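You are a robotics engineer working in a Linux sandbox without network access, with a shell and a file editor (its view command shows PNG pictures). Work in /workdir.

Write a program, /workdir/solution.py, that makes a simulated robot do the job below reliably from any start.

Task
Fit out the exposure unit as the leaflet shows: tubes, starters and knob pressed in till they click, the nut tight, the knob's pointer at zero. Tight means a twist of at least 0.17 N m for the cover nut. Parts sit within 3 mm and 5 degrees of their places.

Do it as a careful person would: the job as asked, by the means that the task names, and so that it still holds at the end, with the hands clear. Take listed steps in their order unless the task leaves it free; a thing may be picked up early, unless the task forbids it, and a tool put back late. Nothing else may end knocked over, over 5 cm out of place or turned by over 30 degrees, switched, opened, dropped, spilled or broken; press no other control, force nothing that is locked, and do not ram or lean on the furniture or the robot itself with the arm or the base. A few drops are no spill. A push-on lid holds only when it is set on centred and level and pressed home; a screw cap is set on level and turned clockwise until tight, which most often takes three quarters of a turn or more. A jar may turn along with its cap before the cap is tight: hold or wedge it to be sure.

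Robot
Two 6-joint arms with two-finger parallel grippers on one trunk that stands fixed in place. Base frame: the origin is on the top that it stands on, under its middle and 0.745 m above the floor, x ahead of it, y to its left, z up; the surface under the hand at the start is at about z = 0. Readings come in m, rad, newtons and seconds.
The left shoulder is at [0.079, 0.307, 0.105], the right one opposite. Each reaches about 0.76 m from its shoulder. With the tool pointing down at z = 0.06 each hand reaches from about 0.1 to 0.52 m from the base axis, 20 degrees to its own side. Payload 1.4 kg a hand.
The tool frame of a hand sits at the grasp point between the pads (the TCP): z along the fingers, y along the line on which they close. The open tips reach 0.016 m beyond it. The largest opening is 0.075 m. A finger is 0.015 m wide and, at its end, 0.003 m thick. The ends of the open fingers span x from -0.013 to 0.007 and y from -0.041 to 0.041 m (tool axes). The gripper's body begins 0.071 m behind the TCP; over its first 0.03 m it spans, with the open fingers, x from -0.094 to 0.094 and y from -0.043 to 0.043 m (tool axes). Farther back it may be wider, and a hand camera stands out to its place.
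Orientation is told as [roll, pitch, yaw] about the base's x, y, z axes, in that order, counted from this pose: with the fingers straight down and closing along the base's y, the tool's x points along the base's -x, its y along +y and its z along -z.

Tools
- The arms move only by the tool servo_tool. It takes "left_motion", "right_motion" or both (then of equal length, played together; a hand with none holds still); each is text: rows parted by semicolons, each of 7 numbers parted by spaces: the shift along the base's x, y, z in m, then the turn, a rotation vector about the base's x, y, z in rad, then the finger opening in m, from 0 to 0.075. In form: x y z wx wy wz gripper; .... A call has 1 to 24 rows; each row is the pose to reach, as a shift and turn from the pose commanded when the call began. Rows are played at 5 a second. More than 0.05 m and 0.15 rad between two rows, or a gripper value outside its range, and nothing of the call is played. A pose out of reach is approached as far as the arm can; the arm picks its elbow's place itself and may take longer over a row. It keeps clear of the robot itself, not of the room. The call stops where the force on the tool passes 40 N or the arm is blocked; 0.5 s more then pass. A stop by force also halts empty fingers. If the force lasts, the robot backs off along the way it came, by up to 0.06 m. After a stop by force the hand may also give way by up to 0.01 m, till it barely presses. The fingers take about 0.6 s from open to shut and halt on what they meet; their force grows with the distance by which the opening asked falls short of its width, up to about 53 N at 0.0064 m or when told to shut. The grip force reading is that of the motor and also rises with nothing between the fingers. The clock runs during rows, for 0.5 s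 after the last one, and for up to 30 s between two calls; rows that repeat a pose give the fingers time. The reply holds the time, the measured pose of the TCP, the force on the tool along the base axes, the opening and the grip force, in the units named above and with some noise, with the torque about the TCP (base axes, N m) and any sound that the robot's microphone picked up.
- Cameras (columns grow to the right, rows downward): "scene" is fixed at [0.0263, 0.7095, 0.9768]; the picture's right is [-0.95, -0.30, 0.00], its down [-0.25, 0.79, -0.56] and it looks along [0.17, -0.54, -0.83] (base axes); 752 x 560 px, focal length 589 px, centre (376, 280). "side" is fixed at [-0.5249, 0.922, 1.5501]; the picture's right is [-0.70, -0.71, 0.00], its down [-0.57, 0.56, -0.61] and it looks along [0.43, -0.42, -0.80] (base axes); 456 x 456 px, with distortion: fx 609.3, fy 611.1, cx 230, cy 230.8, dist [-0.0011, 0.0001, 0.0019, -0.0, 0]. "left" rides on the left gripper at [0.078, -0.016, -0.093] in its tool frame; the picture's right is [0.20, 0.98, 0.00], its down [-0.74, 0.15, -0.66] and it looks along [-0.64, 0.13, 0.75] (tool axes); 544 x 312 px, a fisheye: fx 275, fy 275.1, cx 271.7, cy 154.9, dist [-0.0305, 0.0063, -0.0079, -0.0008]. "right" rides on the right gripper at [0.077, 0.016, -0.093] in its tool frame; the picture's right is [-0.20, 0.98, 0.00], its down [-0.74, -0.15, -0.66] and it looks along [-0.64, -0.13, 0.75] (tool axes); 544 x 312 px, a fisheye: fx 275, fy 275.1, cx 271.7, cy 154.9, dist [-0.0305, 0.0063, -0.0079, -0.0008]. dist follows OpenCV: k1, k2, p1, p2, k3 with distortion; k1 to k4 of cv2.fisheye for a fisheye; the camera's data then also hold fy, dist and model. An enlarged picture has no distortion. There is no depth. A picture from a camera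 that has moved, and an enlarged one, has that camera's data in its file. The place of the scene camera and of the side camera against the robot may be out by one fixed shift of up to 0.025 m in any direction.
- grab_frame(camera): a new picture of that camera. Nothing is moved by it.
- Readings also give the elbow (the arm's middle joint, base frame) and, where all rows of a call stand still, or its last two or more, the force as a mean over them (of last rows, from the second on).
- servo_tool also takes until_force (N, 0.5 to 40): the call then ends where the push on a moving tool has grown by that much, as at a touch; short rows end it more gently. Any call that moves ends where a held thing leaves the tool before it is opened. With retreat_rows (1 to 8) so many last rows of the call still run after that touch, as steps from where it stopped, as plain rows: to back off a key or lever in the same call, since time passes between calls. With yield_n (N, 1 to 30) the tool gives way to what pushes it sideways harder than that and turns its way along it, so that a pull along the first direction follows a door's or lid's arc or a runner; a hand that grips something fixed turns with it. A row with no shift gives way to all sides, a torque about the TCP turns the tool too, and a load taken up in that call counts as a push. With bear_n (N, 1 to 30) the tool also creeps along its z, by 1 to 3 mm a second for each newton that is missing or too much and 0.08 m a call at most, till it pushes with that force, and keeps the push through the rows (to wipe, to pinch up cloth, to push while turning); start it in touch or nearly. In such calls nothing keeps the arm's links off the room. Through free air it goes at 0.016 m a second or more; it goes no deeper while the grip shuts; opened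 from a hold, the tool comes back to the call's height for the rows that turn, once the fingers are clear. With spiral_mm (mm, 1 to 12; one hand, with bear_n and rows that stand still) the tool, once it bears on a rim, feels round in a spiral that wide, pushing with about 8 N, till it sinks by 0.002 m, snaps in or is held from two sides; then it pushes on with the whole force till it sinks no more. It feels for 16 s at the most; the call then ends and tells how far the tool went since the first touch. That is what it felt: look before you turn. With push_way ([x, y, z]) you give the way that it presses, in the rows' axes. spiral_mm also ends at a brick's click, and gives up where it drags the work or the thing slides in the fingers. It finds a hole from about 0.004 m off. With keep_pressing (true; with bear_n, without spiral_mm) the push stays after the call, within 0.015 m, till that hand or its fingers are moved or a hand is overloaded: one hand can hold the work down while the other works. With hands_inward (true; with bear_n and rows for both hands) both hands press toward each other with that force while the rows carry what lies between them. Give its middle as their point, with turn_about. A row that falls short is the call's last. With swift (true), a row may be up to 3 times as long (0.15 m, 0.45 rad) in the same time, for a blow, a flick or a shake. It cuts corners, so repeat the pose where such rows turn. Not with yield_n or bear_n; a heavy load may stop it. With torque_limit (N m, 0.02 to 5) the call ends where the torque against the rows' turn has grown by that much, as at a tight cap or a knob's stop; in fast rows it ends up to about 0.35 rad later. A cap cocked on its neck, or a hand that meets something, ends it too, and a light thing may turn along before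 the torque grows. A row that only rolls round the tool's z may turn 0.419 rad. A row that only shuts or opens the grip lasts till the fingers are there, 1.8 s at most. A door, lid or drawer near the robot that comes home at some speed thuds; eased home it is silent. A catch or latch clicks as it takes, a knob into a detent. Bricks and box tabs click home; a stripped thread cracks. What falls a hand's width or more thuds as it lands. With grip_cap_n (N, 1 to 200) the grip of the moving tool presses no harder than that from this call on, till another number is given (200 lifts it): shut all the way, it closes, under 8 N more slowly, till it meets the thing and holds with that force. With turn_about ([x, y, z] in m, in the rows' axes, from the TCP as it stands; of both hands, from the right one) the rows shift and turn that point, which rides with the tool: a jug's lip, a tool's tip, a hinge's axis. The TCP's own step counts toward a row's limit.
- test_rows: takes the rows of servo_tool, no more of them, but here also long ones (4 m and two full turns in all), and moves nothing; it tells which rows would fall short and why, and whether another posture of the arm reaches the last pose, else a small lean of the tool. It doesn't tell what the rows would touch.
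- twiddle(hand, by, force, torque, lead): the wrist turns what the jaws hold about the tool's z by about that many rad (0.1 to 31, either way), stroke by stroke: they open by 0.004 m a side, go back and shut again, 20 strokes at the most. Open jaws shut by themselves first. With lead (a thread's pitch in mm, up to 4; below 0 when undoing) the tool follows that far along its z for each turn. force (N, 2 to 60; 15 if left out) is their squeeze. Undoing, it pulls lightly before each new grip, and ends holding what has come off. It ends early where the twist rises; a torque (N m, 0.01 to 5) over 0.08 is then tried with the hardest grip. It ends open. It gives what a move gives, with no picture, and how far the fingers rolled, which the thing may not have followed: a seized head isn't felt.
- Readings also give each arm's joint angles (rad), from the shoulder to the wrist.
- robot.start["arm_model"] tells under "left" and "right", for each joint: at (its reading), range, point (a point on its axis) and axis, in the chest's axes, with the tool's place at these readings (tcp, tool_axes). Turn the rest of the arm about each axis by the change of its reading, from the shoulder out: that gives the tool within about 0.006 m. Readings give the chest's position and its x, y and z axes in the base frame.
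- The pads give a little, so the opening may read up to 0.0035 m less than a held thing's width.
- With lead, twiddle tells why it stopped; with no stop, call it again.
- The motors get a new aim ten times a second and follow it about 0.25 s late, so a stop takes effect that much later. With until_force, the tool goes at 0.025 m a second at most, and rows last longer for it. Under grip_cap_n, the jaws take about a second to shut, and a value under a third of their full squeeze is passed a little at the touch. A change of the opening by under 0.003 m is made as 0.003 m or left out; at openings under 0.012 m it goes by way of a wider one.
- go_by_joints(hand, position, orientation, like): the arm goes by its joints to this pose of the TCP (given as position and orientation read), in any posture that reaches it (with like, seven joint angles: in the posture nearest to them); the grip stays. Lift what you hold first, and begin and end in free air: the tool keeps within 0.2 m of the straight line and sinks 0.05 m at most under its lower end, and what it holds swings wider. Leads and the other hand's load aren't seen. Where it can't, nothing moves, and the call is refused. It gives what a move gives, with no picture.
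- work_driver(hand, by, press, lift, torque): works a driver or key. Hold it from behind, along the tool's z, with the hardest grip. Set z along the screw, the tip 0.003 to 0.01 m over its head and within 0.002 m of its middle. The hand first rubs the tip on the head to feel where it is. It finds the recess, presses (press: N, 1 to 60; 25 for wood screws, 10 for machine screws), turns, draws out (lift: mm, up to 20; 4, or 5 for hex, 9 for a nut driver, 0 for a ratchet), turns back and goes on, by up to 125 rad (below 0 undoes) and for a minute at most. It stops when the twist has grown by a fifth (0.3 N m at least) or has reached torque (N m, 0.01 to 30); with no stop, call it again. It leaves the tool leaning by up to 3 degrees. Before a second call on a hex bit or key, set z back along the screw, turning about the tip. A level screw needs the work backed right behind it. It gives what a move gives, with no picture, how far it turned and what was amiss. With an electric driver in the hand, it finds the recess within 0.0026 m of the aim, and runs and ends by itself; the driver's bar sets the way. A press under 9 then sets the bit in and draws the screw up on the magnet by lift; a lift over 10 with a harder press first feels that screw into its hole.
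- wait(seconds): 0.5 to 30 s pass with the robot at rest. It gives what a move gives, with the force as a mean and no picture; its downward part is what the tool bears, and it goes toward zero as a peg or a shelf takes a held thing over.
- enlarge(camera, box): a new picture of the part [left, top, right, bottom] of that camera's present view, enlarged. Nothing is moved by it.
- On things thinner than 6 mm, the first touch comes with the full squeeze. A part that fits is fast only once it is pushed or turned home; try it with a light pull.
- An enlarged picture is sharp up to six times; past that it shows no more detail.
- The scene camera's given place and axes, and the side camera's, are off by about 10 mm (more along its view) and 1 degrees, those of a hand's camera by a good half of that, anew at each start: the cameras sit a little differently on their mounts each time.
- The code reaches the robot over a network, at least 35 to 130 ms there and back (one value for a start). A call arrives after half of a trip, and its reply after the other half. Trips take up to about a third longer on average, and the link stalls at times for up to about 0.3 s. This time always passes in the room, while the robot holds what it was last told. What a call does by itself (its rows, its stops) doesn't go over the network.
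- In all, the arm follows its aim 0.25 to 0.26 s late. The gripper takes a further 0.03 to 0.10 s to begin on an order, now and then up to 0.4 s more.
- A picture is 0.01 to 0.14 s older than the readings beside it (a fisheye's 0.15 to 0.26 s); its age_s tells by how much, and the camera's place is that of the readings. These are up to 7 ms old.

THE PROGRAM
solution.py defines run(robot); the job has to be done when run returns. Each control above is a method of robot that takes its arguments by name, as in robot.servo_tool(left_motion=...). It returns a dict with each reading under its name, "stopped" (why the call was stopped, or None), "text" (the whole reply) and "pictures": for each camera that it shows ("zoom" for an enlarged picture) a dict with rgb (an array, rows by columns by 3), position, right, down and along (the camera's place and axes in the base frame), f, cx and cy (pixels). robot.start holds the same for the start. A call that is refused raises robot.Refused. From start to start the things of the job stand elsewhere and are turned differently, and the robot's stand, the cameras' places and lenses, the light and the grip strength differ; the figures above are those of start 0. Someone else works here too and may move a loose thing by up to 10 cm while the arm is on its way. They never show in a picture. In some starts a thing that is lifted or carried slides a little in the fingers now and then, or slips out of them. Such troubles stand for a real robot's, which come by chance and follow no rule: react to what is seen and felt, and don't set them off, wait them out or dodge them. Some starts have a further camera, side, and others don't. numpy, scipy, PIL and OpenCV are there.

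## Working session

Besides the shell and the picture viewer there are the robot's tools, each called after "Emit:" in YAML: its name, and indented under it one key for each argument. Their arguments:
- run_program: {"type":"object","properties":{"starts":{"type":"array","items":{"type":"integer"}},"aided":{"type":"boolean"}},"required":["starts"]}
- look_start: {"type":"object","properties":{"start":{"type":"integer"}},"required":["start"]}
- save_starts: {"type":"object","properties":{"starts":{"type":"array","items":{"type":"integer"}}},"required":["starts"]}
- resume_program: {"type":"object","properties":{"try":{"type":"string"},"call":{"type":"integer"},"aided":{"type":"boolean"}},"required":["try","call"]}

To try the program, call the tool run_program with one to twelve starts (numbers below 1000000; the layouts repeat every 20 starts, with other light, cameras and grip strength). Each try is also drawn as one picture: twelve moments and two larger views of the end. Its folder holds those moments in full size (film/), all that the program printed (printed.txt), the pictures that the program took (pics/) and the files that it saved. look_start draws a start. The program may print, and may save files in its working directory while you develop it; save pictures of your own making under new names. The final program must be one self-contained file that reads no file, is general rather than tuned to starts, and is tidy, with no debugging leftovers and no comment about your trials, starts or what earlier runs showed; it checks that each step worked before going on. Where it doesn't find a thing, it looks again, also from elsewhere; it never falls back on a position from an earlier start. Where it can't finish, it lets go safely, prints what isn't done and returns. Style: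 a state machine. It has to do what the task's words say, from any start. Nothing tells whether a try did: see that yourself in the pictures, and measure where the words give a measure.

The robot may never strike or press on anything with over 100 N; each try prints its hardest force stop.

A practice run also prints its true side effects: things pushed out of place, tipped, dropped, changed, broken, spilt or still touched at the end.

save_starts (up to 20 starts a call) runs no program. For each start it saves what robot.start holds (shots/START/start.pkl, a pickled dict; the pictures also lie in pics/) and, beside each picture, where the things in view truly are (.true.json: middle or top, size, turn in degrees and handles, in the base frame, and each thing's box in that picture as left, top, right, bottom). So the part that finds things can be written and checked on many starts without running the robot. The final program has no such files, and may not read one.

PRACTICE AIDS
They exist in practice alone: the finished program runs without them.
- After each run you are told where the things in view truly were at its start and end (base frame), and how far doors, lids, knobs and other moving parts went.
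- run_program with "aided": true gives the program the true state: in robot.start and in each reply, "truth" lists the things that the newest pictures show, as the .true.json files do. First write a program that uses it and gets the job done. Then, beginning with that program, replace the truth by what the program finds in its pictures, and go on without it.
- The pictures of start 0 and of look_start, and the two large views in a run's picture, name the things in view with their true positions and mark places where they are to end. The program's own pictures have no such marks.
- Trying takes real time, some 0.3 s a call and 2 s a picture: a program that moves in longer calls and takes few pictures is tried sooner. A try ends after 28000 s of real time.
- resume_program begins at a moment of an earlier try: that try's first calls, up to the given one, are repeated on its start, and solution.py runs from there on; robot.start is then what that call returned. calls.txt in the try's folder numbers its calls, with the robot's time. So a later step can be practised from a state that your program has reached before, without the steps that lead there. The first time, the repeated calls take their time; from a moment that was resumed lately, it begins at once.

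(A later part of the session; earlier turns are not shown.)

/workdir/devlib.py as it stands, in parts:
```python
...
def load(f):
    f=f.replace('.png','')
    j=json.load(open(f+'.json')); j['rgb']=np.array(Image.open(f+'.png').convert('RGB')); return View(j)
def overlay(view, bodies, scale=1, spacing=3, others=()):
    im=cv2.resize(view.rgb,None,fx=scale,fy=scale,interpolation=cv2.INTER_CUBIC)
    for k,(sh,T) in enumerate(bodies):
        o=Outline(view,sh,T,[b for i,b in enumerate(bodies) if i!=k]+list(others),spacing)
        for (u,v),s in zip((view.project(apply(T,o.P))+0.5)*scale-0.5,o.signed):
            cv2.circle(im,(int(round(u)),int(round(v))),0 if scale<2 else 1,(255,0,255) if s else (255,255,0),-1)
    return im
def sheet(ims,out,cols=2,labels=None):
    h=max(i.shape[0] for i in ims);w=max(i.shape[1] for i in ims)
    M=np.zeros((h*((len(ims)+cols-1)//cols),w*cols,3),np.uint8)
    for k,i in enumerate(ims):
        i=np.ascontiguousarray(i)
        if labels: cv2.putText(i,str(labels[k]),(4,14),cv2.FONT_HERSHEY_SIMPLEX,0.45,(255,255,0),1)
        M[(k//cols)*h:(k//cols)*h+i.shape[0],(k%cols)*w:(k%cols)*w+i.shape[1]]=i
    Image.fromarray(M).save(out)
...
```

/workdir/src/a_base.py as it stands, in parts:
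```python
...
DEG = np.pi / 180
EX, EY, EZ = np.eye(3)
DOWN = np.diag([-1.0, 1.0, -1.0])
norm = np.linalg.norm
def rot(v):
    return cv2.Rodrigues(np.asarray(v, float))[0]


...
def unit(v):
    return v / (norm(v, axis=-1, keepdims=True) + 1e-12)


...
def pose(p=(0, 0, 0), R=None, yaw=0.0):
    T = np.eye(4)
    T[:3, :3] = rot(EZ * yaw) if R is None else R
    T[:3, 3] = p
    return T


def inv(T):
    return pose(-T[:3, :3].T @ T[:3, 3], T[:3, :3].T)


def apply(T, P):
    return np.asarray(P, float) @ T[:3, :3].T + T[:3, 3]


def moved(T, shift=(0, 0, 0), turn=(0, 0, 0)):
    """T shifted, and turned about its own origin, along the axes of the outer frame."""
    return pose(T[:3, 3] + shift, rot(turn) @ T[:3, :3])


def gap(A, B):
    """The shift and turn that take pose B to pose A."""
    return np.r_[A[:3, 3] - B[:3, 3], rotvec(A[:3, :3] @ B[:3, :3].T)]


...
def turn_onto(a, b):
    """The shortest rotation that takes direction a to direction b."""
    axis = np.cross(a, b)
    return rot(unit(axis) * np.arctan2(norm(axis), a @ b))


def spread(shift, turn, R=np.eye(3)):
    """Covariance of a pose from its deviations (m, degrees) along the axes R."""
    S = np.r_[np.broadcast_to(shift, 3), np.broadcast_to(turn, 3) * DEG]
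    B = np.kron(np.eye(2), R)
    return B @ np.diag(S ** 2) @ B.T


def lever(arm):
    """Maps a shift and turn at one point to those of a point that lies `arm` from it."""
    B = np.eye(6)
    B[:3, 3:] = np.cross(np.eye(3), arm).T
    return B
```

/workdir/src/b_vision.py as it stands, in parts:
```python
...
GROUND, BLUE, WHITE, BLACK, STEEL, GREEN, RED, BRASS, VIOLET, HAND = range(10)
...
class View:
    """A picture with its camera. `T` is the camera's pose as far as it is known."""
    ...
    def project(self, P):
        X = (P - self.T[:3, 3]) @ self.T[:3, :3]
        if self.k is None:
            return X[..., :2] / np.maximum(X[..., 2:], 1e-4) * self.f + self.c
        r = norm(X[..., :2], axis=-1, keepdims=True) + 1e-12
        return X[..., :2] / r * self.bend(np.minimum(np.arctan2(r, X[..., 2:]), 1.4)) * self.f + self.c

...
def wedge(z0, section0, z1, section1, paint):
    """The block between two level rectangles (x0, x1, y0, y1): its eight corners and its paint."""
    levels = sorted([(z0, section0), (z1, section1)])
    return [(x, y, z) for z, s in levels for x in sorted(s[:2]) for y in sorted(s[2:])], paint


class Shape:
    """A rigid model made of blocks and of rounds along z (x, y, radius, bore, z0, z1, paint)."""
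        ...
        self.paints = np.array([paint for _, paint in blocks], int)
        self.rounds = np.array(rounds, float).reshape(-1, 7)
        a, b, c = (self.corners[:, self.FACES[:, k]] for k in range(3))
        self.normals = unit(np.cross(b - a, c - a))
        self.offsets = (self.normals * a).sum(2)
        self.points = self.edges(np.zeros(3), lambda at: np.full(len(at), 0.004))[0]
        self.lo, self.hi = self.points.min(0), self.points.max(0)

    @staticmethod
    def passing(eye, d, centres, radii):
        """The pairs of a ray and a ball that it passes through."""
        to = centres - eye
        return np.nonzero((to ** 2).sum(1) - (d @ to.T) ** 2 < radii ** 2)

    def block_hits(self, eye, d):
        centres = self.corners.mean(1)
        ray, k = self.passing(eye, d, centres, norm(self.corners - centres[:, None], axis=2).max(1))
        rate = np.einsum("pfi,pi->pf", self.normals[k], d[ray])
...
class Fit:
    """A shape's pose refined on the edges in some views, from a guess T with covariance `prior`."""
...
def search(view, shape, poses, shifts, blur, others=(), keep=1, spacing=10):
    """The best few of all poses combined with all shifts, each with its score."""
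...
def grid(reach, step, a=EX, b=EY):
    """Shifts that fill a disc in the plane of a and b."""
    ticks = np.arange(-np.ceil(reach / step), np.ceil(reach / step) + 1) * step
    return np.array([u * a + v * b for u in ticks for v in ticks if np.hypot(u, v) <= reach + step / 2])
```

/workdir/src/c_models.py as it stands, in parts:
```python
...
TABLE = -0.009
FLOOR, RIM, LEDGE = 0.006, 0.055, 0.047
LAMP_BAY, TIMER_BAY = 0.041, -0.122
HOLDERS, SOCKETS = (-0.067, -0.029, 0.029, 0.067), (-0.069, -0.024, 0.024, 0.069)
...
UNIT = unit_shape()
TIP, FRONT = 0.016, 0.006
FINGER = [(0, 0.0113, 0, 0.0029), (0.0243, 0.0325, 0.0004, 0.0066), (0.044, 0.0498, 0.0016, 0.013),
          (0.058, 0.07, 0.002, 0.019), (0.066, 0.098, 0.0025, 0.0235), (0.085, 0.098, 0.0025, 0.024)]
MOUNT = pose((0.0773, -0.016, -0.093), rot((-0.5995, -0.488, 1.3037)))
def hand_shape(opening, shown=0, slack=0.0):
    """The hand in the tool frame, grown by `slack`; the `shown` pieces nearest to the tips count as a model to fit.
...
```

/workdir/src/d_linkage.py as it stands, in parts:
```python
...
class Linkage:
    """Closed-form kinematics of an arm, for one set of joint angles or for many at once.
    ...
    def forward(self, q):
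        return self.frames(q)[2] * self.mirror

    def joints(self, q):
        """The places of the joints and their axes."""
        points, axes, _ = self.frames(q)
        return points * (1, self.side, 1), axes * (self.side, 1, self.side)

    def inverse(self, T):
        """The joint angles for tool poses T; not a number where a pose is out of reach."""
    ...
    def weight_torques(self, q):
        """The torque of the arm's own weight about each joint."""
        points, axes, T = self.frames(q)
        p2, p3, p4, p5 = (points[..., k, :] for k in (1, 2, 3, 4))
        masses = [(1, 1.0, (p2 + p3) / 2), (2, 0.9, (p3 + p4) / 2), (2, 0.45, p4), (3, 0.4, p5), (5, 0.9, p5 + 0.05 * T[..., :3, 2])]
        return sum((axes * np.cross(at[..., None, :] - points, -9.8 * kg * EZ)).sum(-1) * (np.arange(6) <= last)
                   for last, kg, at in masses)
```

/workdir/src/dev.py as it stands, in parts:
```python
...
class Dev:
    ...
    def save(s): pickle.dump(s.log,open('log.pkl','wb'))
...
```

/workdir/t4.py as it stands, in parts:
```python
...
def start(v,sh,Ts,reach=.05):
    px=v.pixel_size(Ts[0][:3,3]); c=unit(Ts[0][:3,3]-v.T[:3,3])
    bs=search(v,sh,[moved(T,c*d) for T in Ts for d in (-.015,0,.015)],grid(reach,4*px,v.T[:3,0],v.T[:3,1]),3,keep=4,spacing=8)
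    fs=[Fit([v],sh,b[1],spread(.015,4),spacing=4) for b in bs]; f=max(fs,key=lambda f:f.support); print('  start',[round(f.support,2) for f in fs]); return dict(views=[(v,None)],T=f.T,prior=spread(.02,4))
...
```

```bash
cd /workdir; cat > t5.py <<'EOF'
exec(open('/workdir/devlib.py').read())
F=np.diag([1,-1,1,1.]);G=np.diag([-1,1,1,1.])
offs={(0,'left'):[.4,1.9,5.5],(0,'right'):[-8.6,3.7,4.5],(12,'left'):[-3.7,-3.6,-.9],(12,'right'):[6.2,-.9,-3.8]}
out=[];ims=[]
for s in (0,12):
    st=pickle.load(open(f'shots/{s}/start.pkl','rb')); U,log=pickle.load(open(f'runs/007_start{s}/log.pkl','rb')); U=pose(U+(0,0,.009))
    for tag in 'abc':
        es=[e for e in log if e['tag']==tag]; h=es[0]['h']; side=1 if h=='left' else -1
        L=Linkage(st['arm_model'][h],np.array(st['chest position']),side); M=pose(-np.array(offs[s,h])/1000)@(MOUNT if side>0 else F@MOUNT@G)
        T=None;link=[];sup=[]
        for e in es:
            v=View(e['p']); tool=L.forward(e['q']); v.T=tool@M; v.cover=[(hand_shape(.075,0,.0015),tool)]
            if T is None:
                b=search(v,UNIT,[moved(U,v.T[:3,2]*d,v.T[:3,2]*a*DEG) for a in (-6,-3,0,3,6) for d in (-.015,0,.015)],grid(0.04,.002,v.T[:3,0],v.T[:3,1]),4,keep=3,spacing=20)
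                T=max((Fit([v],UNIT,x[1],spread(.02,4),widths=(20,12,6,3,1.5,1)) for x in b),key=lambda f:f.support).T
            f=Fit([v],UNIT,T,spread(.01,3)); T=f.T; sup.append(f.support)
            if not link: ims.append(overlay(v,[(UNIT,T)],1,6)); sd=np.sqrt(np.diag(f.cov))
            link.append(L.inverse(U@inv(T)@tool))
        link=np.array(link);q=np.array([e['q'] for e in es]);aim=np.array([e['aim'] for e in es]); out.append((s,tag,aim,q,link))
        print(s,tag,np.round([min(sup),max(sup)],2),sd*1000,L.weight_torques(q[0]))
pickle.dump(out,open('stairs.pkl','wb')); sheet(ims,'pics/m.png',3)
W=250;H=200;im=np.full((H*len(out),W*6,3),255,np.uint8)
for r,(s,tag,aim,q,link) in enumerate(out):
    for j in range(6):
        a=aim[:,j]-aim[:,j].mean()
        for y,c in ((q[:,j]-aim[:,j].mean(),(0,0,255)),(link[:,j]-link[:,j].mean()+q[:,j].mean()-aim[:,j].mean(),(255,0,0))):
            P=np.c_[W*(j+.5)+a*2600,H*(r+.5)-y*2600].astype(np.int32); cv2.polylines(im,[P],False,c,1,cv2.LINE_AA)
            for p in P: cv2.circle(im,tuple(map(int,p)),2,c,-1)
        cv2.line(im,(int(W*(j+.5)-90),int(H*(r+.5)+90)),(int(W*(j+.5)+90),int(H*(r+.5)-90)),(180,180,180))
    lag=aim-q; print(s,tag,'down',lag[7:10].mean(0),'up',lag[17:].mean(0),'play',((link-q)[17:].mean(0)-(link-q)[7:10].mean(0))/2)
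Image.fromarray(im).save('pics/m2.png')
EOF
python3 t5.py
```

```text
0 a [0.7  0.74] [0.2769 0.2565 0.7591 6.1486 3.8786 2.515 ] [ 0.      6.1551  5.456   0.0205 -0.0257  0.    ]
0 b [0.78 0.83] [0.1891 0.2002 0.2444 2.0553 3.8383 1.0456] [ 0.      4.9304  5.439   0.0071 -0.031  -0.    ]
0 c [0.69 0.74] [0.3688 0.2271 0.3614 2.6442 2.2836 1.672 ] [ 0.      7.3924  5.7299  0.3002 -0.0336 -0.    ]
12 a [0.68 0.74] [0.2496 0.1988 0.7013 5.7724 3.6428 2.108 ] [ 0.      6.1526  5.4609  0.0253 -0.0254  0.    ]
12 b [0.77 0.83] [0.1699 0.1604 0.2471 1.7785 4.4012 0.9989] [ 0.      4.9302  5.4445  0.0125 -0.0324  0.    ]
12 c [0.62 0.69] [0.3237 0.2339 0.3489 2.965  2.2424 1.7834] [ 0.      7.3887  5.7308  0.3013 -0.0352 -0.    ]
0 a down [-0.0096 -0.0218 -0.0183 -0.0138 -0.0189 -0.0175] up [0.0077 0.0128 0.0148 0.0131 0.0146 0.0144] play [-0.0026 -0.0027  0.0025 -0.0035 -0.0046 -0.0007]
0 b down [-0.0063 -0.0127 -0.0232 -0.0114 -0.0145 -0.0123] up [0.0073 0.0129 0.0128 0.0154 0.0164 0.0153] play [-0.0025 -0.0006  0.0008 -0.0016 -0.0047  0.0001]
0 c down [-0.0055 -0.0253 -0.018  -0.0192 -0.0139 -0.0134] up [0.0089 0.0189 0.016  0.015  0.0178 0.0165] play [-0.0037  0.0002 -0.0016  0.0002 -0.0059 -0.0002]
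12 a down [-0.0096 -0.0205 -0.0201 -0.0178 -0.0154 -0.0139] up [0.0064 0.0146 0.017  0.0131 0.0144 0.0131] play [-0.0038 -0.0029  0.0017 -0.0036 -0.0031 -0.0018]
12 b down [-0.0078 -0.0179 -0.022  -0.0156 -0.0128 -0.0141] up [0.0038 0.0164 0.0075 0.0197 0.0124 0.0118] play [-0.0037 -0.0009 -0.0012 -0.0016 -0.002  -0.0017]
12 c down [-0.0073 -0.0241 -0.0197 -0.0177 -0.0114 -0.0106] up [0.007  0.0165 0.0172 0.0145 0.0118 0.0116] play [-0.0037 -0.0009 -0.0012 -0.0007 -0.0034 -0.0009]
```

View /workdir/pics/m2.png

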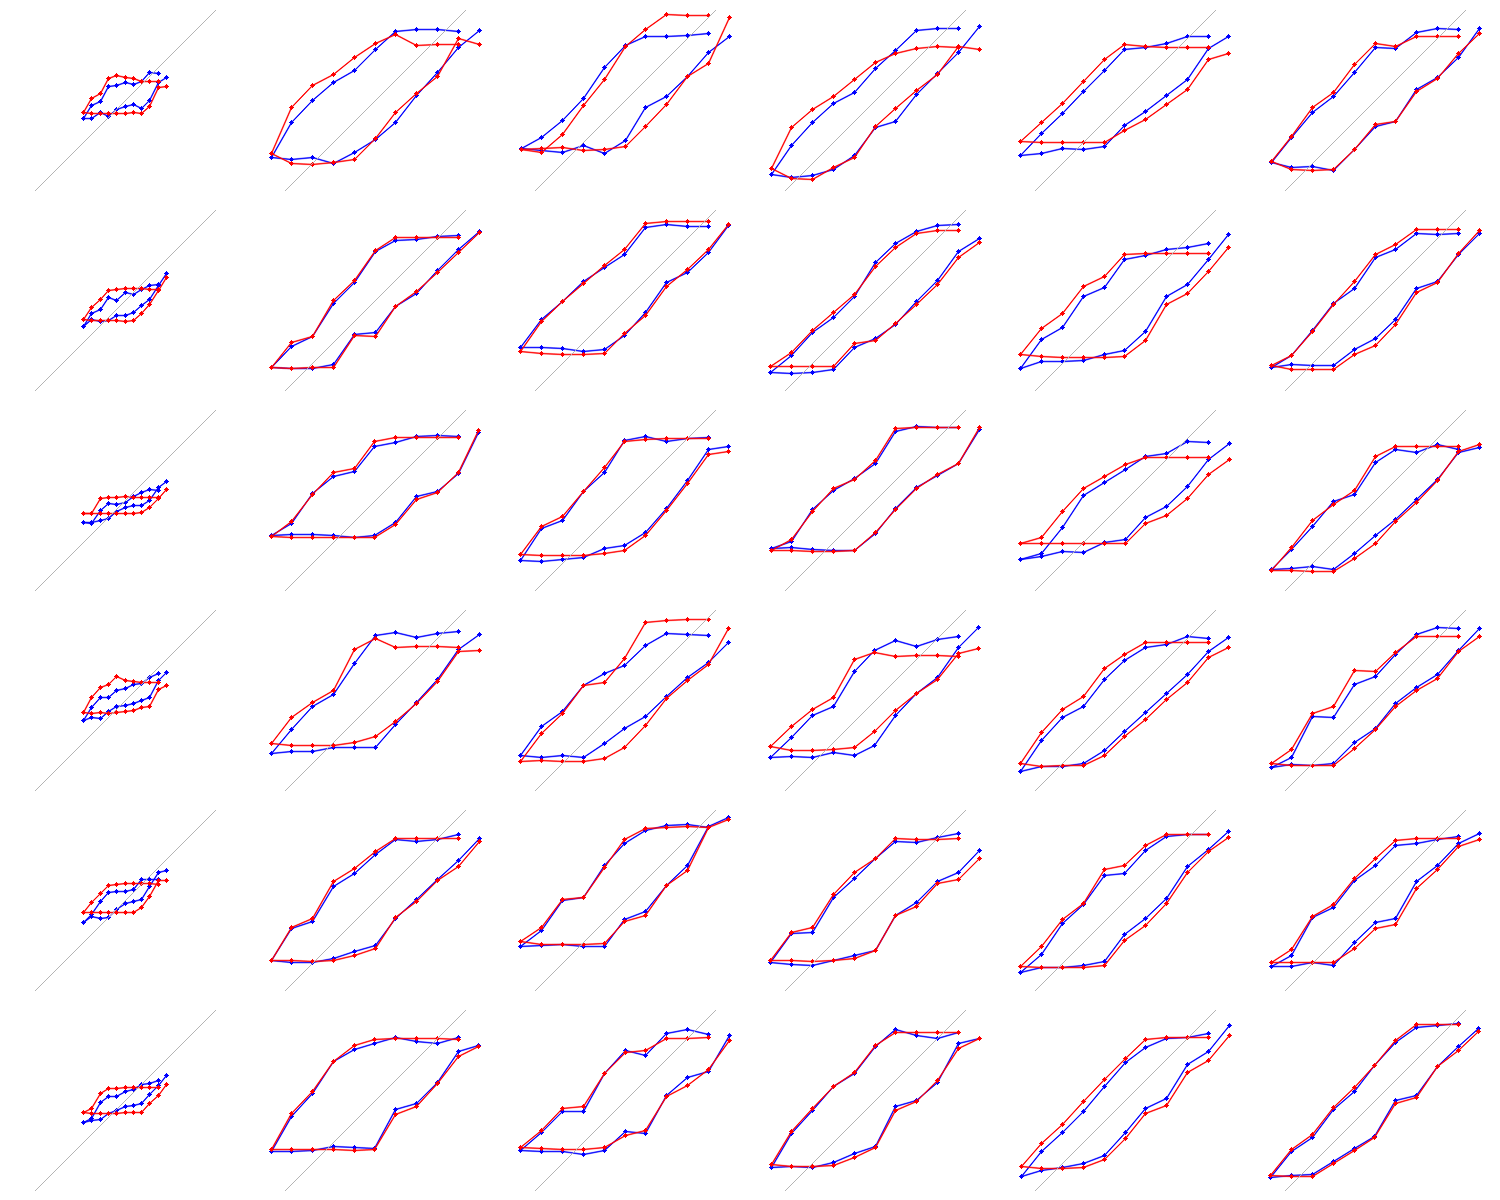

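```bash
cd /workdir
python3 - <<'EOF'
s=open('src/b_vision.py').read()
s=s.replace('''    @staticmethod
    def passing(''','''    def contains(self, P, margin):
        """Which of the points lie in the shape grown by the margin."""
        x, y, r, _, z0, z1, _ = self.rounds.T
        in_block = (np.einsum("...i,kfi->...kf", P, self.normals) < self.offsets + margin).all(-1).any(-1)
        X, Y, Z = np.moveaxis(P[..., None], -2, 0)
        return in_block | ((np.hypot(X - x, Y - y) < r + margin) & (Z > z0 - margin) & (Z < z1 + margin)).any(-1)

    @staticmethod
    def passing(''')
open('src/b_vision.py','w').write(s)
s=open('src/a_base.py').read()
s=s.replace('''def inv(T):
    return pose(-T[:3, :3].T @ T[:3, 3], T[:3, :3].T)


def apply(T, P):
    return np.asarray(P, float) @ T[:3, :3].T + T[:3, 3]
''','''def inv(T):
    return np.linalg.inv(T)


def apply(T, P):
    return np.asarray(P, float) @ T[:3, :3].T + T[:3, 3]


def apply_all(poses, P):
    return P @ np.swapaxes(poses[:, :3, :3], 1, 2) + poses[:, None, :3, 3]


def raised(T, height):
    return pose(EZ * height) @ T
''')
open('src/a_base.py','w').write(s)
EOF
cat > src/e_arm.py <<'EOF'
# ---------------------------------------------------------------- the arms

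WIDE = 0.075


class Trouble(Exception):
    """A step did not go as it should."""


class Arm:
    """An arm with its hand camera. It learns from pictures where the tool truly is, and works round the friction.

    A link's true angle is its reading, plus an offset, a sag under weight, a give under the motor's push and a
    local rest. A Kalman filter estimates these along with the arm's foot and the camera's mount."""

    BAND = np.array([0.0072, 0.018, 0.017, 0.015, 0.0145, 0.0135])
    RIPPLE = np.array([0.0012, 0.0025, 0.0025, 0.002, 0.0018, 0.002])
    LOCAL = np.array([0.001, 0.001, 0.001, 0.0025, 0.002, 0.004])

    def __init__(self, robot, name):
        self.robot, self.name, self.side = robot, name, 1 if name == "left" else -1
        self.linkage = Linkage(robot.start["arm_model"][name], np.array(robot.start["chest position"]), self.side)
        self.base, self.mount = pose(), self.linkage.mirror * MOUNT @ np.diag([self.side, self.side, 1, 1])
        self.terms = np.array([np.zeros(6), (0, 0.001, 0.001, 0.013, 0.018, 0), (0.45, 0, 0, 0.12, 0.25, 0.05), np.zeros(6)])
        doubt = [np.full(6, 0.035), (0, 0.001, 0.002, 0.01, 0.01, 0), (0.12, 0.03, 0.03, 0.1, 0.1, 0.1), self.LOCAL,
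                 (0.02, 0.02, 0.006, 0.012, 0.012, 0.03), (0.0045, 0.0045, 0.0045, 0.01, 0.01, 0.01)]
        self.cov = np.diag(np.concatenate(doubt) ** 2)
        self.lens = View(robot.start["pictures"][name])
        self.read(robot.start)
        self.aim, self.opening, self.squeeze = self.q.copy(), WIDE, 200
        self.held, self.grip, self.heard = None, None, []

    # where the tool is

    def read(self, reply):
        R = Rotation.from_euler("xyz", reply[self.name + "_orientation"]).as_matrix() @ DOWN
        self.q = self.linkage.inverse(pose(reply[self.name + "_position"], R))
        self.width = reply[self.name + "_grip_width"]
        self.force = np.array(reply[self.name + "_wrist_force"])

    def factors(self, q, lag):
        return np.ones(6), self.linkage.weight_torques(q), -np.clip(lag, -1.5 * self.BAND, 1.5 * self.BAND), np.ones(6)

    def bias(self, q, lag=0.0):
        return sum(term * factor for term, factor in zip(self.terms, self.factors(q, lag)))

    @property
    def links(self):
        return self.q + self.bias(self.q, self.aim - self.q)

    def tool_at(self, links):
        return self.base @ self.linkage.forward(links)

    def links_for(self, T):
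        return self.linkage.inverse(inv(self.base) @ T)

    def room(self, links):
        return self.linkage.room(links - self.bias(links))

    @property
    def tool(self):
        return self.tool_at(self.links)

    def jacobian(self, point):
        places, axes = self.linkage.joints(self.links)
        axes = axes @ self.base[:3, :3].T
        return np.c_[np.cross(axes, point - apply(self.base, places)), axes].T

    # looking

    def photo(self, points=None):
        """A picture from the hand's camera: the whole view, or enlarged about some points."""
        self.lens.T = self.tool @ self.mount
        if points is None:
            view = View(self.robot.grab_frame(camera=self.name)["pictures"][self.name])
        else:
            uv = np.clip(self.lens.project(points), 0, self.lens.size)
            size = int(np.clip(np.ptp(uv, axis=0).max() + 30, 130, self.lens.size[1]))
            corner = np.clip((uv.min(0) + uv.max(0) - size) / 2, 0, self.lens.size - size).astype(int)
            box = [int(value) for value in (*corner, *(corner + size))]
            view = View(self.robot.enlarge(camera=self.name, box=box)["pictures"]["zoom"])
        view.T, view.cover = self.lens.T, [(hand_shape(self.width, slack=0.001), self.tool)]
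        return view

    def influence(self, point, carried):
        """How the filter's errors move the place at which something seems to be."""
        J, R = self.jacobian(point), np.kron(np.eye(2), self.tool[:3, :3])
        arm = [J * factor for factor in self.factors(self.q, self.aim - self.q)] + [lever(point - self.base[:3, 3])]
        return -np.c_[np.hstack(arm) * (not carried), lever(point - (self.tool @ self.mount)[:3, 3]) @ R]

    def doubt(self, T, cov, carried=False):
        """The covariance of the pose at which a thing will show, if its own is cov."""
        G = self.influence(T[:3, 3], carried)
        return cov + G @ self.cov @ G.T + 1e-12 * np.eye(6)

    def learn(self, view, T, cov, fit, carried=False):
        """Shares what a fit found out between the filter and the thing expected at T; gives the thing's pose."""
        S, tool = self.doubt(T, cov, carried), self.tool
        gain = self.cov @ self.influence(T[:3, 3], carried).T @ inv(S)
        step, own = gain @ gap(fit.T, T), cov @ inv(S) @ gap(fit.T, T)
        self.cov = self.cov - gain @ (S - fit.cov) @ gain.T
        self.terms = self.terms + step[:24].reshape(4, 6)
        self.base, self.mount = moved(self.base, step[24:27], step[27:30]), moved(self.mount, step[30:33], step[33:])
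        T, seen = moved(T, own[:3], own[3:]), inv(view.T) @ fit.T
        if carried:
            T = self.tool @ self.mount @ seen
        else:
            self.base = T @ inv(self.tool @ self.mount @ seen) @ self.base
        view.T = self.tool @ self.mount
        view.cover = [(shape, self.tool @ inv(tool) @ at) for shape, at in view.cover]
        return T

    # moving

    def call(self, control, **arguments):
        before, reply = self.q, getattr(self.robot, control)(**arguments)
        self.read(reply)
        self.heard += [sound for sound in ("click", "thud", "crack") if sound in reply["text"]]
        keep = np.ones(36)
        keep[18:24] = np.exp(-np.abs(self.q - before).sum() / 0.6)
        self.terms[3] *= keep[18]
        self.cov *= np.outer(keep, keep)
        self.cov[18:24, 18:24] += np.diag((1 - keep[18] ** 2) * self.LOCAL ** 2)
        return reply

    def play(self, aims, rest=1, **options):
        """Commands these joint angles row by row; raises Trouble if the robot stops the motion."""
        aims = [*aims, *[aims[-1]] * rest]
        for first in range(0, len(aims), 24):
            start, part = self.linkage.forward(self.aim), aims[first:first + 24]
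            rows = [(*gap(T, start), self.opening) for T in self.linkage.forward(np.array(part))]
            text = "; ".join(" ".join(f"{value:.5f}" for value in row) for row in rows)
            reply = self.call("servo_tool", **{self.name + "_motion": text}, **options)
            self.aim = self.q.copy() if reply["stopped"] else part[-1].copy()
            if reply["stopped"]:
                raise Trouble(f"the {self.name} arm was stopped: {reply['stopped']}")
        return reply

    def paced(self, path, speed):
        """The joint path cut into rows that move the tool at about this speed (m/s)."""
        path = np.array(path)
        fine = np.concatenate([np.linspace(a, b, 12)[1:] for a, b in zip(path, path[1:])])
        T = self.linkage.forward(np.vstack([path[:1], fine]))
        turns = Rotation.from_matrix(T[1:, :3, :3] @ np.swapaxes(T[:-1, :3, :3], 1, 2)).magnitude()
        effort = np.r_[0, np.cumsum(np.maximum(norm(np.diff(T[:, :3, 3], axis=0), axis=1), turns / 3)) + 1e-9]
        count = int(np.ceil(effort[-1] / (speed / 5)))
        marks = np.arange(1, count + 1) / count * effort[-1]
        return np.stack([np.interp(marks, effort, column) for column in np.vstack([path[:1], fine]).T], 1)

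    def follow(self, path, speed=0.17, rest=1):
        """Takes the links through these angles, leading each joint by its friction."""
        at, aim, aims = self.links, self.aim.copy(), []
        way, run = np.where(np.abs(self.aim - self.q) > 0.6 * self.BAND, np.sign(self.aim - self.q), 0), np.zeros(6)
        for links in self.paced([at, *path], speed):
            go = np.abs(links - at) > 0.0012
            turn = go & (np.sign(links - at) != way)
            way = np.where(go, np.sign(links - at), way)
            led = links - self.bias(links, way * self.BAND) + way * self.BAND
            run = np.where(turn, 0, run) + go * np.abs(links - at)
            onward = aim + (links - at) - (self.bias(links) - self.bias(at))
            aim = np.where(turn | (go & (run > 0.05)), led, np.where(go, onward, aim))
            at = np.where(go, links, at)
            aims.append(aim)
        reply = self.play(self.paced([self.aim, *aims], 0.22) if self.jumps(aims) else aims, rest)
        self.aim += 0.6 * (run > 0.06) * (self.q + way * self.BAND - self.aim)
        return reply

    def jumps(self, aims):
        T = self.linkage.forward(np.array([self.aim, *aims]))
        steps = np.array([gap(b, a) for a, b in zip(T, T[1:])])
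        return max(norm(steps[:, :3], axis=1).max() / 0.049, norm(steps[:, 3:], axis=1).max() / 0.148) > 1

    def line(self, T):
        """The joint path on which the tool goes straight to T."""
        now = self.tool
        step = gap(T, now)
        path = self.links_for(np.array([moved(now, k * step[:3], k * step[3:]) for k in np.linspace(0, 1, 5)[1:]]))
        if self.room(path).min() < min(0, self.room(self.links) - 0.01):
            raise Trouble(f"the {self.name} arm cannot reach there")
        return path

    def slide(self, T, speed=0.06):
        return self.follow(self.line(T), speed)

    def home_in(self, T, point, tolerance, tries=8):
        """Nudges single joints until the tool is at T, within tolerances taken at the point; gives the worst share."""
        choices = np.array(list(itertools.product((False, True), repeat=6)))
        for attempt in range(tries + 1):
            error = lever(point - T[:3, 3]) @ gap(T, self.tool) / tolerance
            worst = max(norm(error[:2]), abs(error[2]), norm(error[3:5]), abs(error[5]))
            if worst < 1 or attempt == tries:
                return worst
            J, lag = self.jacobian(point) / tolerance[:, None], self.aim - self.q
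            steps = np.linalg.pinv(J * choices[:, None], 1e-6) @ error
            turning = steps * lag < 0.6 * self.BAND * np.abs(steps)
            scatter = choices * self.RIPPLE * np.where(turning, 1.0, 0.6)
            cost = ((steps @ J.T - error) ** 2).sum(1) + scatter ** 2 @ (J ** 2).sum(0)
            best = 1 + cost[1:].argmin()
            way = np.sign(steps[best])
            led = steps[best] + (0.85 * way * self.BAND - lag) * (1 + self.terms[2]) * turning[best]
            self.play(self.paced([self.aim, self.aim + led * choices[best]], 0.1))

    def set_fingers(self, opening, squeeze=200):
        cap = {} if squeeze == self.squeeze else {"grip_cap_n": squeeze}
        self.opening, self.squeeze = opening, squeeze
        return self.play([self.aim], rest=2, **cap)
EOF
```

```text
(no output)
```

```bash
cd /workdir && python3 - <<'EOF'
s=open('src/c_models.py').read()
s+='''

def hand_points(opening):
    """Points on the underside of the hand in the tool frame: those of the fingers, and those of the body."""
    h = np.r_[np.arange(0, 0.03, 0.003), np.arange(0.03, 0.07, 0.005)]
    width, inner, outer = (np.interp(h, *np.array(FINGER)[:, [0, k]].T) for k in (1, 2, 3))
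    lines = [(0, inner), (1, inner), (0, outer), (0.5, outer), (1, outer)]
    fingers = [np.c_[FRONT - back * width, side * (opening / 2 + y), TIP - h] for back, y in lines for side in (-1, 1)]
    rail = itertools.product((-0.092, -0.06, -0.025, 0.012), np.linspace(-0.052, 0.052, 9), [-0.068])
    camera = itertools.product((0.066, 0.08), (-0.03, -0.015, 0, 0.015, 0.03), [-0.076])
    behind = itertools.product([0.094], (-0.03, -0.015, 0, 0.015, 0.03), [-0.092])
    return np.vstack(fingers), np.array([*rail, *camera, *behind, (0.03, 0, -0.1), (0.05, 0, -0.095)])


def grips(points, closing, approach, tilts, depth):
    """Tool poses that pinch at the points, with the tips `depth` past them, tilted about the closing direction."""
    poses = []
    for point, y, tilt in itertools.product(points, (np.array(closing), -np.array(closing)), tilts):
        z = rot(y * tilt * DEG) @ approach
        poses.append(pose(point + z * (depth - TIP), np.c_[np.cross(y, z), y, z]))
    return np.array(poses)


def spins(count, span=2 * np.pi):
    return np.array([pose(yaw=span * k / count) for k in range(count)])


def combine(A, B):
    return (A[:, None] @ B[None]).reshape(-1, 4, 4)


class Kind:
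    """A kind of part: its model, where it can be gripped, and where and how it goes into the unit.

    turns: the motions that leave the part as it is. entry: the height over its seat at which it first meets the unit.
    lift: the height from which it has to come straight down. press: the push that makes it click (N), if any."""

    def __init__(self, name, shape, width, grips, turns, seats, entry, lift, press=0.0, drop=0.0):
        self.name, self.shape, self.width, self.turns, self.seats = name, shape, width, turns, seats
        self.entry, self.lift, self.press, self.drop = entry, lift, press, drop
        self.round = len(turns) > 2
        self.radius = norm(shape.points, axis=1).max()
        pads = np.vstack(hand_points(width + 0.004))
        self.grips = np.array([G for G in grips if not shape.contains(apply(G, pads), 0.0005).any()])

    def nearest(self, T, other):
        """Of the poses that look just like T, the one nearest to the other."""
        if self.round:
            axis = T[:3, 2] * (np.sign(T[:3, 2] @ other[:3, 2]) if self is TUBE else 1)
            return pose(T[:3, 3], turn_onto(other[:3, 2], axis) @ other[:3, :3])
        return min(T @ self.turns, key=lambda turned: norm(gap(turned, other)[3:]))

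    def tidy(self, T):
        """The pose of a lying round part with its x axis up, so that its grips come out level."""
        if not self.round or abs(T[2, 2]) > 0.9:
            return T
        y = unit(np.cross(T[:3, 2], EZ))
        return pose(T[:3, 3], np.c_[np.cross(y, T[:3, 2]), y, T[:3, 2]])


TILTS, STEEP = np.arange(-40, 41, 8), np.r_[-np.arange(46, 71, 6), np.arange(46, 71, 6)]
ALONG_Y = np.c_[EZ, EX, EY]


def round_grips(height, depth, lying_depth):
    return np.vstack([combine(spins(12, np.pi), grips([EZ * height], EY, -EZ, TILTS, depth)),
                      grips([EZ * height], EY, -EZ, STEEP, lying_depth)])


REFLECTOR = Kind(
    "reflector",
    Shape([box(-0.0945, 0.0945, -0.0925, 0.0925, -0.012, -0.011, STEEL), box(-0.0018, 0.0018, -0.0925, 0.0925, -0.011, 0.0115, STEEL),
           *[box(s * 0.093, s * 0.0945, -0.0925, 0.0925, -0.011, -0.0003, STEEL) for s in (-1, 1)]]),
    0.0036, grips([(0, y, 0.003) for y in (-0.04, -0.02, 0, 0.02, 0.04)], EX, -EZ, TILTS, 0.009), spins(2),
    [pose((0, LAMP_BAY, FLOOR + 0.012))], entry=RIM - FLOOR, lift=0.06)
TUBE = Kind(
    "tube",
    Shape(rounds=[(0, 0, 0.0077, 0, -0.098, 0.098, VIOLET), (0, 0, 0.0077, 0, -0.106, -0.098, STEEL), (0, 0, 0.0077, 0, 0.098, 0.106, STEEL)]),
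    0.015, grips([EZ * z for z in (-0.05, 0, 0.05)], EY, -EX, TILTS, 0.007),
    np.array([pose(R=rot(EX * flip) @ rot(EZ * roll)) for flip in (0, np.pi) for roll in (0, -0.15, 0.15)]),
    [pose((x, LAMP_BAY, 0.027), ALONG_Y) for x in HOLDERS], entry=0.0125, lift=0.04, press=20)
STARTER = Kind(
    "starter",
    Shape(rounds=[(0, 0, 0.0107, 0, -0.0175, 0.0034, WHITE), (0, 0, 0.0107, 0, 0.0034, 0.0105, GREEN), (0, 0, 0.0107, 0, 0.0105, 0.0175, WHITE)]),
    0.021, round_grips(0.01, 0.007, 0.005), spins(24),
    [pose((x, TIMER_BAY, 0.0255)) for x in SOCKETS], entry=0.008, lift=0.045, press=20)
COVER = Kind(
    "timer cover",
    Shape([box(-0.095, 0.095, -0.038, 0.038, -0.013, -0.005, BLACK), box(0.03, 0.08, -0.0043, 0.0043, -0.005, 0.013, BLACK)],
          [(-0.056, 0, 0.0027, 0, -0.005, 0.005, STEEL), (0, 0, 0.0033, 0, -0.005, -0.0049, STEEL)]),
    0.0086, grips([(x, 0, 0.005) for x in (0.038, 0.05)], EY, -EZ, TILTS, 0.007), spins(1),
    [pose((0, TIMER_BAY, LEDGE + 0.013))], entry=0.019, lift=0.03)
NUT = Kind(
    "nut",
    Shape(rounds=[(0, 0, 0.012, 0.0033, -0.003, 0.0082, BRASS), (0, 0, 0.0075, 0.0033, -0.0082, -0.003, BRASS)]),
    0.024, round_grips(0.003, 0.006, 0.005), spins(24),
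    [pose((0, TIMER_BAY, RIM + 0.0082))], entry=0.011, lift=0.022)
KNOB = Kind(
    "knob",
    Shape([box(0.002, 0.0135, -0.0014, 0.0014, 0.0087, 0.009, WHITE)], [(0, 0, 0.015, 0, -0.009, 0.0087, RED)]),
    0.03, round_grips(0.002, 0.006, 0.005), spins(1),
    [pose((-0.056, TIMER_BAY, RIM + 0.009))], entry=0.01, lift=0.025, press=20)
PANE = Kind(
    "pane",
    Shape([box(s * 0.083, s * 0.095, -0.119, 0.119, -0.009, 0.0087, BLACK) for s in (-1, 1)]
          + [box(-0.083, 0.083, s * 0.107, s * 0.119, -0.009, 0.0087, BLACK) for s in (-1, 1)]),
    0.012, combine(spins(2), np.vstack([grips([(0.089, y, 0.003) for y in (-0.03, 0, 0.03)], EX, -EZ, TILTS, 0.006),
                                        grips([(x, 0.113, 0.003) for x in (-0.03, 0, 0.03)], EY, -EZ, TILTS, 0.006)])),
    spins(2), [pose((0, LAMP_BAY, LEDGE + 0.009))], entry=0.008, lift=0.025, drop=0.005)
KINDS = (REFLECTOR, TUBE, STARTER, COVER, NUT, KNOB, PANE)

BOARD_EDGES = (-0.195, 0.375, -0.47, 0.47)
BOARD = Shape([box(*BOARD_EDGES, TABLE, 0, GROUND)])
LEAFLET = Shape([wedge(0, (0.17, 0.37, -0.215, 0.215), 0.27, (0.31, 0.37, -0.215, 0.215), HAND)])
STAND = Shape([box(0.02, 0.1, y - 0.1, y + 0.1, 0, 0.022, HAND) for y in (-0.3, 0.3)],
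              [(0, 0, 0.05, 0, 0, 0.3, HAND), *[(0.06, y, 0.055, 0, 0, 0.16, HAND) for y in (-0.3, 0.3)]])
'''
open('src/c_models.py','w').write(s)
EOF
cat > t6.py <<'EOF'
exec(open('/workdir/devlib.py').read())
for k in KINDS: print(k.name,len(k.grips))
ims=[]
for s in (0,5,9,16):
    st=pickle.load(open(f'shots/{s}/start.pkl','rb')); tr=json.load(open(f'shots/{s}/pics/000_scene.true.json'))['things']
    U=pose([t for t in tr if t['name']=='exposure unit'][0]['centre']); U[2,3]=.009
    for t in tr:
        if 'leaflet' in t['name'] and s==5: print(t)
    v=View(st['pictures']['side' if s!=0 else 'scene']) if s==0 else View(st['pictures']['scene'])
    b=search(v,UNIT,[moved(U,turn=v.T[:3,2]*a*DEG) for a in (-2,0,2)],grid(0.06,.003,v.T[:3,0],v.T[:3,1]),2,keep=2)
    f=max((Fit([v],UNIT,x[1],spread(.02,1),widths=(4,2,1,1),spacing=4) for x in b),key=lambda f:f.support)
    v.T=U@inv(f.T)@v.T
    im=v.rgb.copy()
    for sh,T in ((LEAFLET,U),(BOARD,U),(STAND,pose()),(Shape([box(-.1,.9,-.65,-.6,0,.001,0)]),pose())):
        for u,w in v.project(apply(T,sh.points)): cv2.circle(im,(int(u),int(w)),0,(255,0,255),-1)
    ims.append(im)
sheet(ims,'pics/m.png',2)
EOF
python3 t6.py
```

```text
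reflector 106
tube 64
starter 284
timer cover 42
nut 284
knob 284
pane 236
{'name': 'exposure unit leaflet', 'centre': [0.651, 0.25, 0.142], 'size': [0.42, 0.193, 0.265], 'yaw': -90.0, 'tilt': 0, 'foot_top_z': [0.009, 0.274], 'box': [240, 0, 497, 131]}
```

View /workdir/pics/m.png

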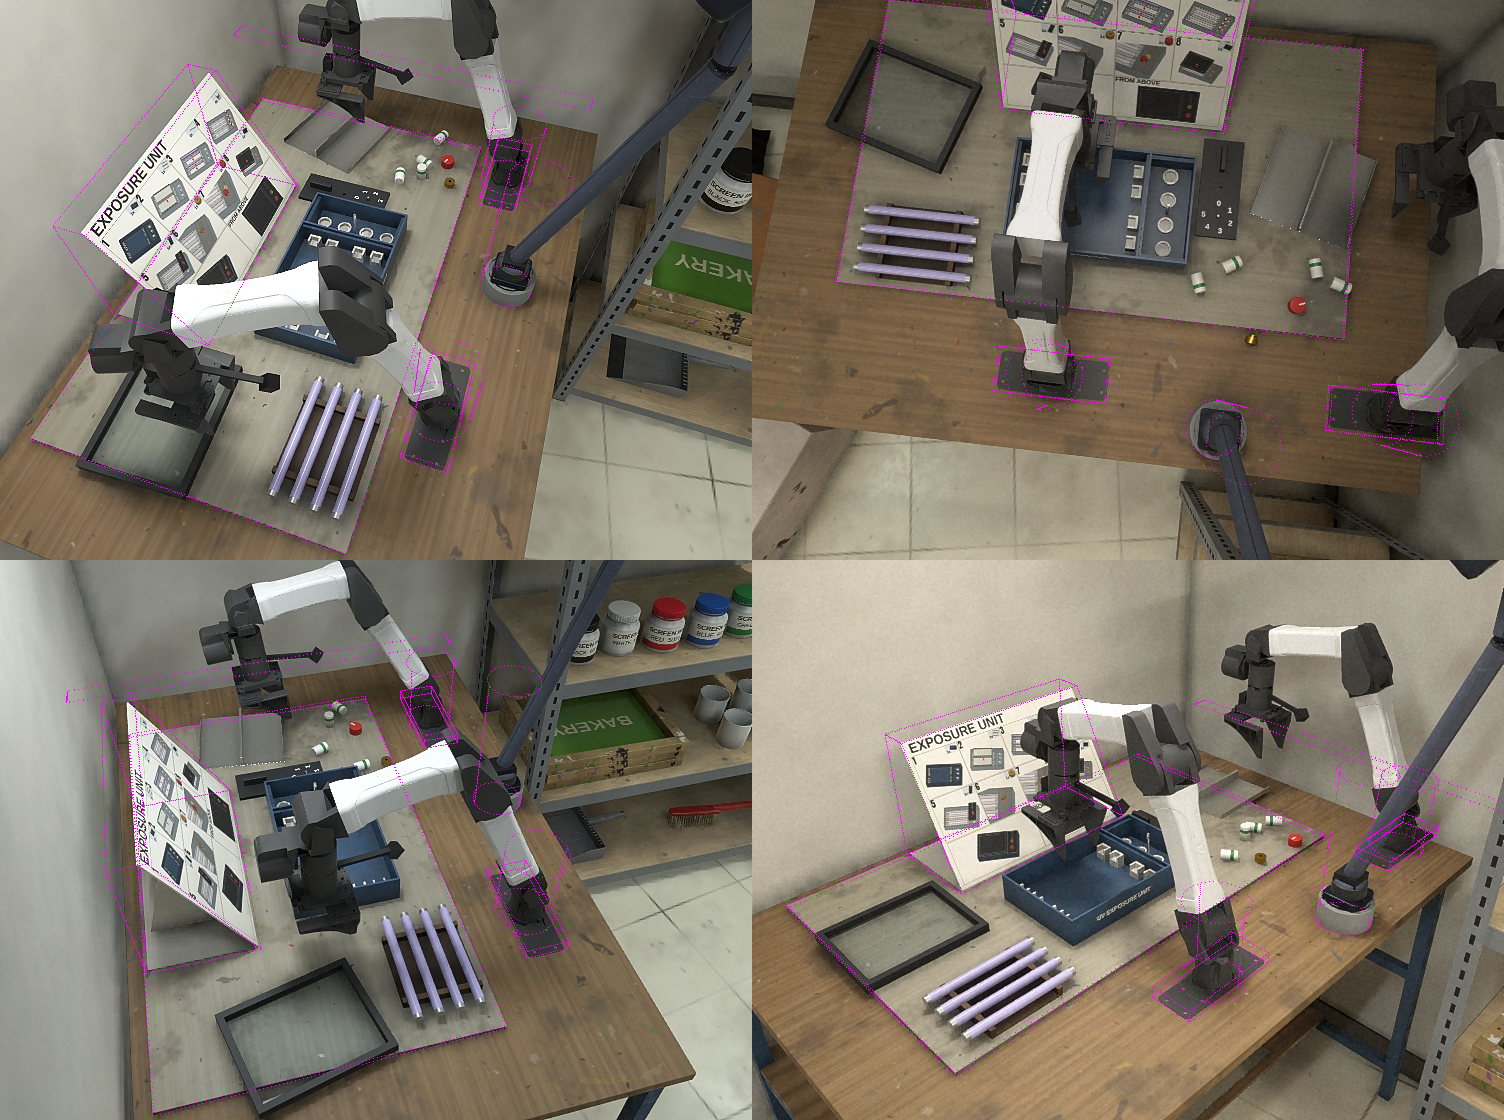

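```bash
cd /workdir && grep -l leant runs/*/printed.txt runs/*/calls.txt; cat > t6.py <<'EOF'
exec(open('/workdir/devlib.py').read())
ims=[]
for s in (0,5,9,16,6,2,3,19):
    st=pickle.load(open(f'shots/{s}/start.pkl','rb'))
    v=View(st['pictures']['side']); im=v.rgb.copy()
    for y,c in ((-.4,(255,0,0)),(-.5,(0,255,0)),(-.6,(0,0,255))):
        for z in (0,-.745):
            P=np.array([(-.6,y,z),(1.0,y,z)]); uv=v.project(P).astype(int); cv2.line(im,tuple(uv[0]),tuple(uv[1]),c if z else tuple(k//2 for k in c),1)
    ims.append(im)
sheet(ims,'pics/m.png',4,labels=(0,5,9,16,6,2,3,19))
EOF
python3 t6.py
```

```text
runs/003_start10/printed.txt
```

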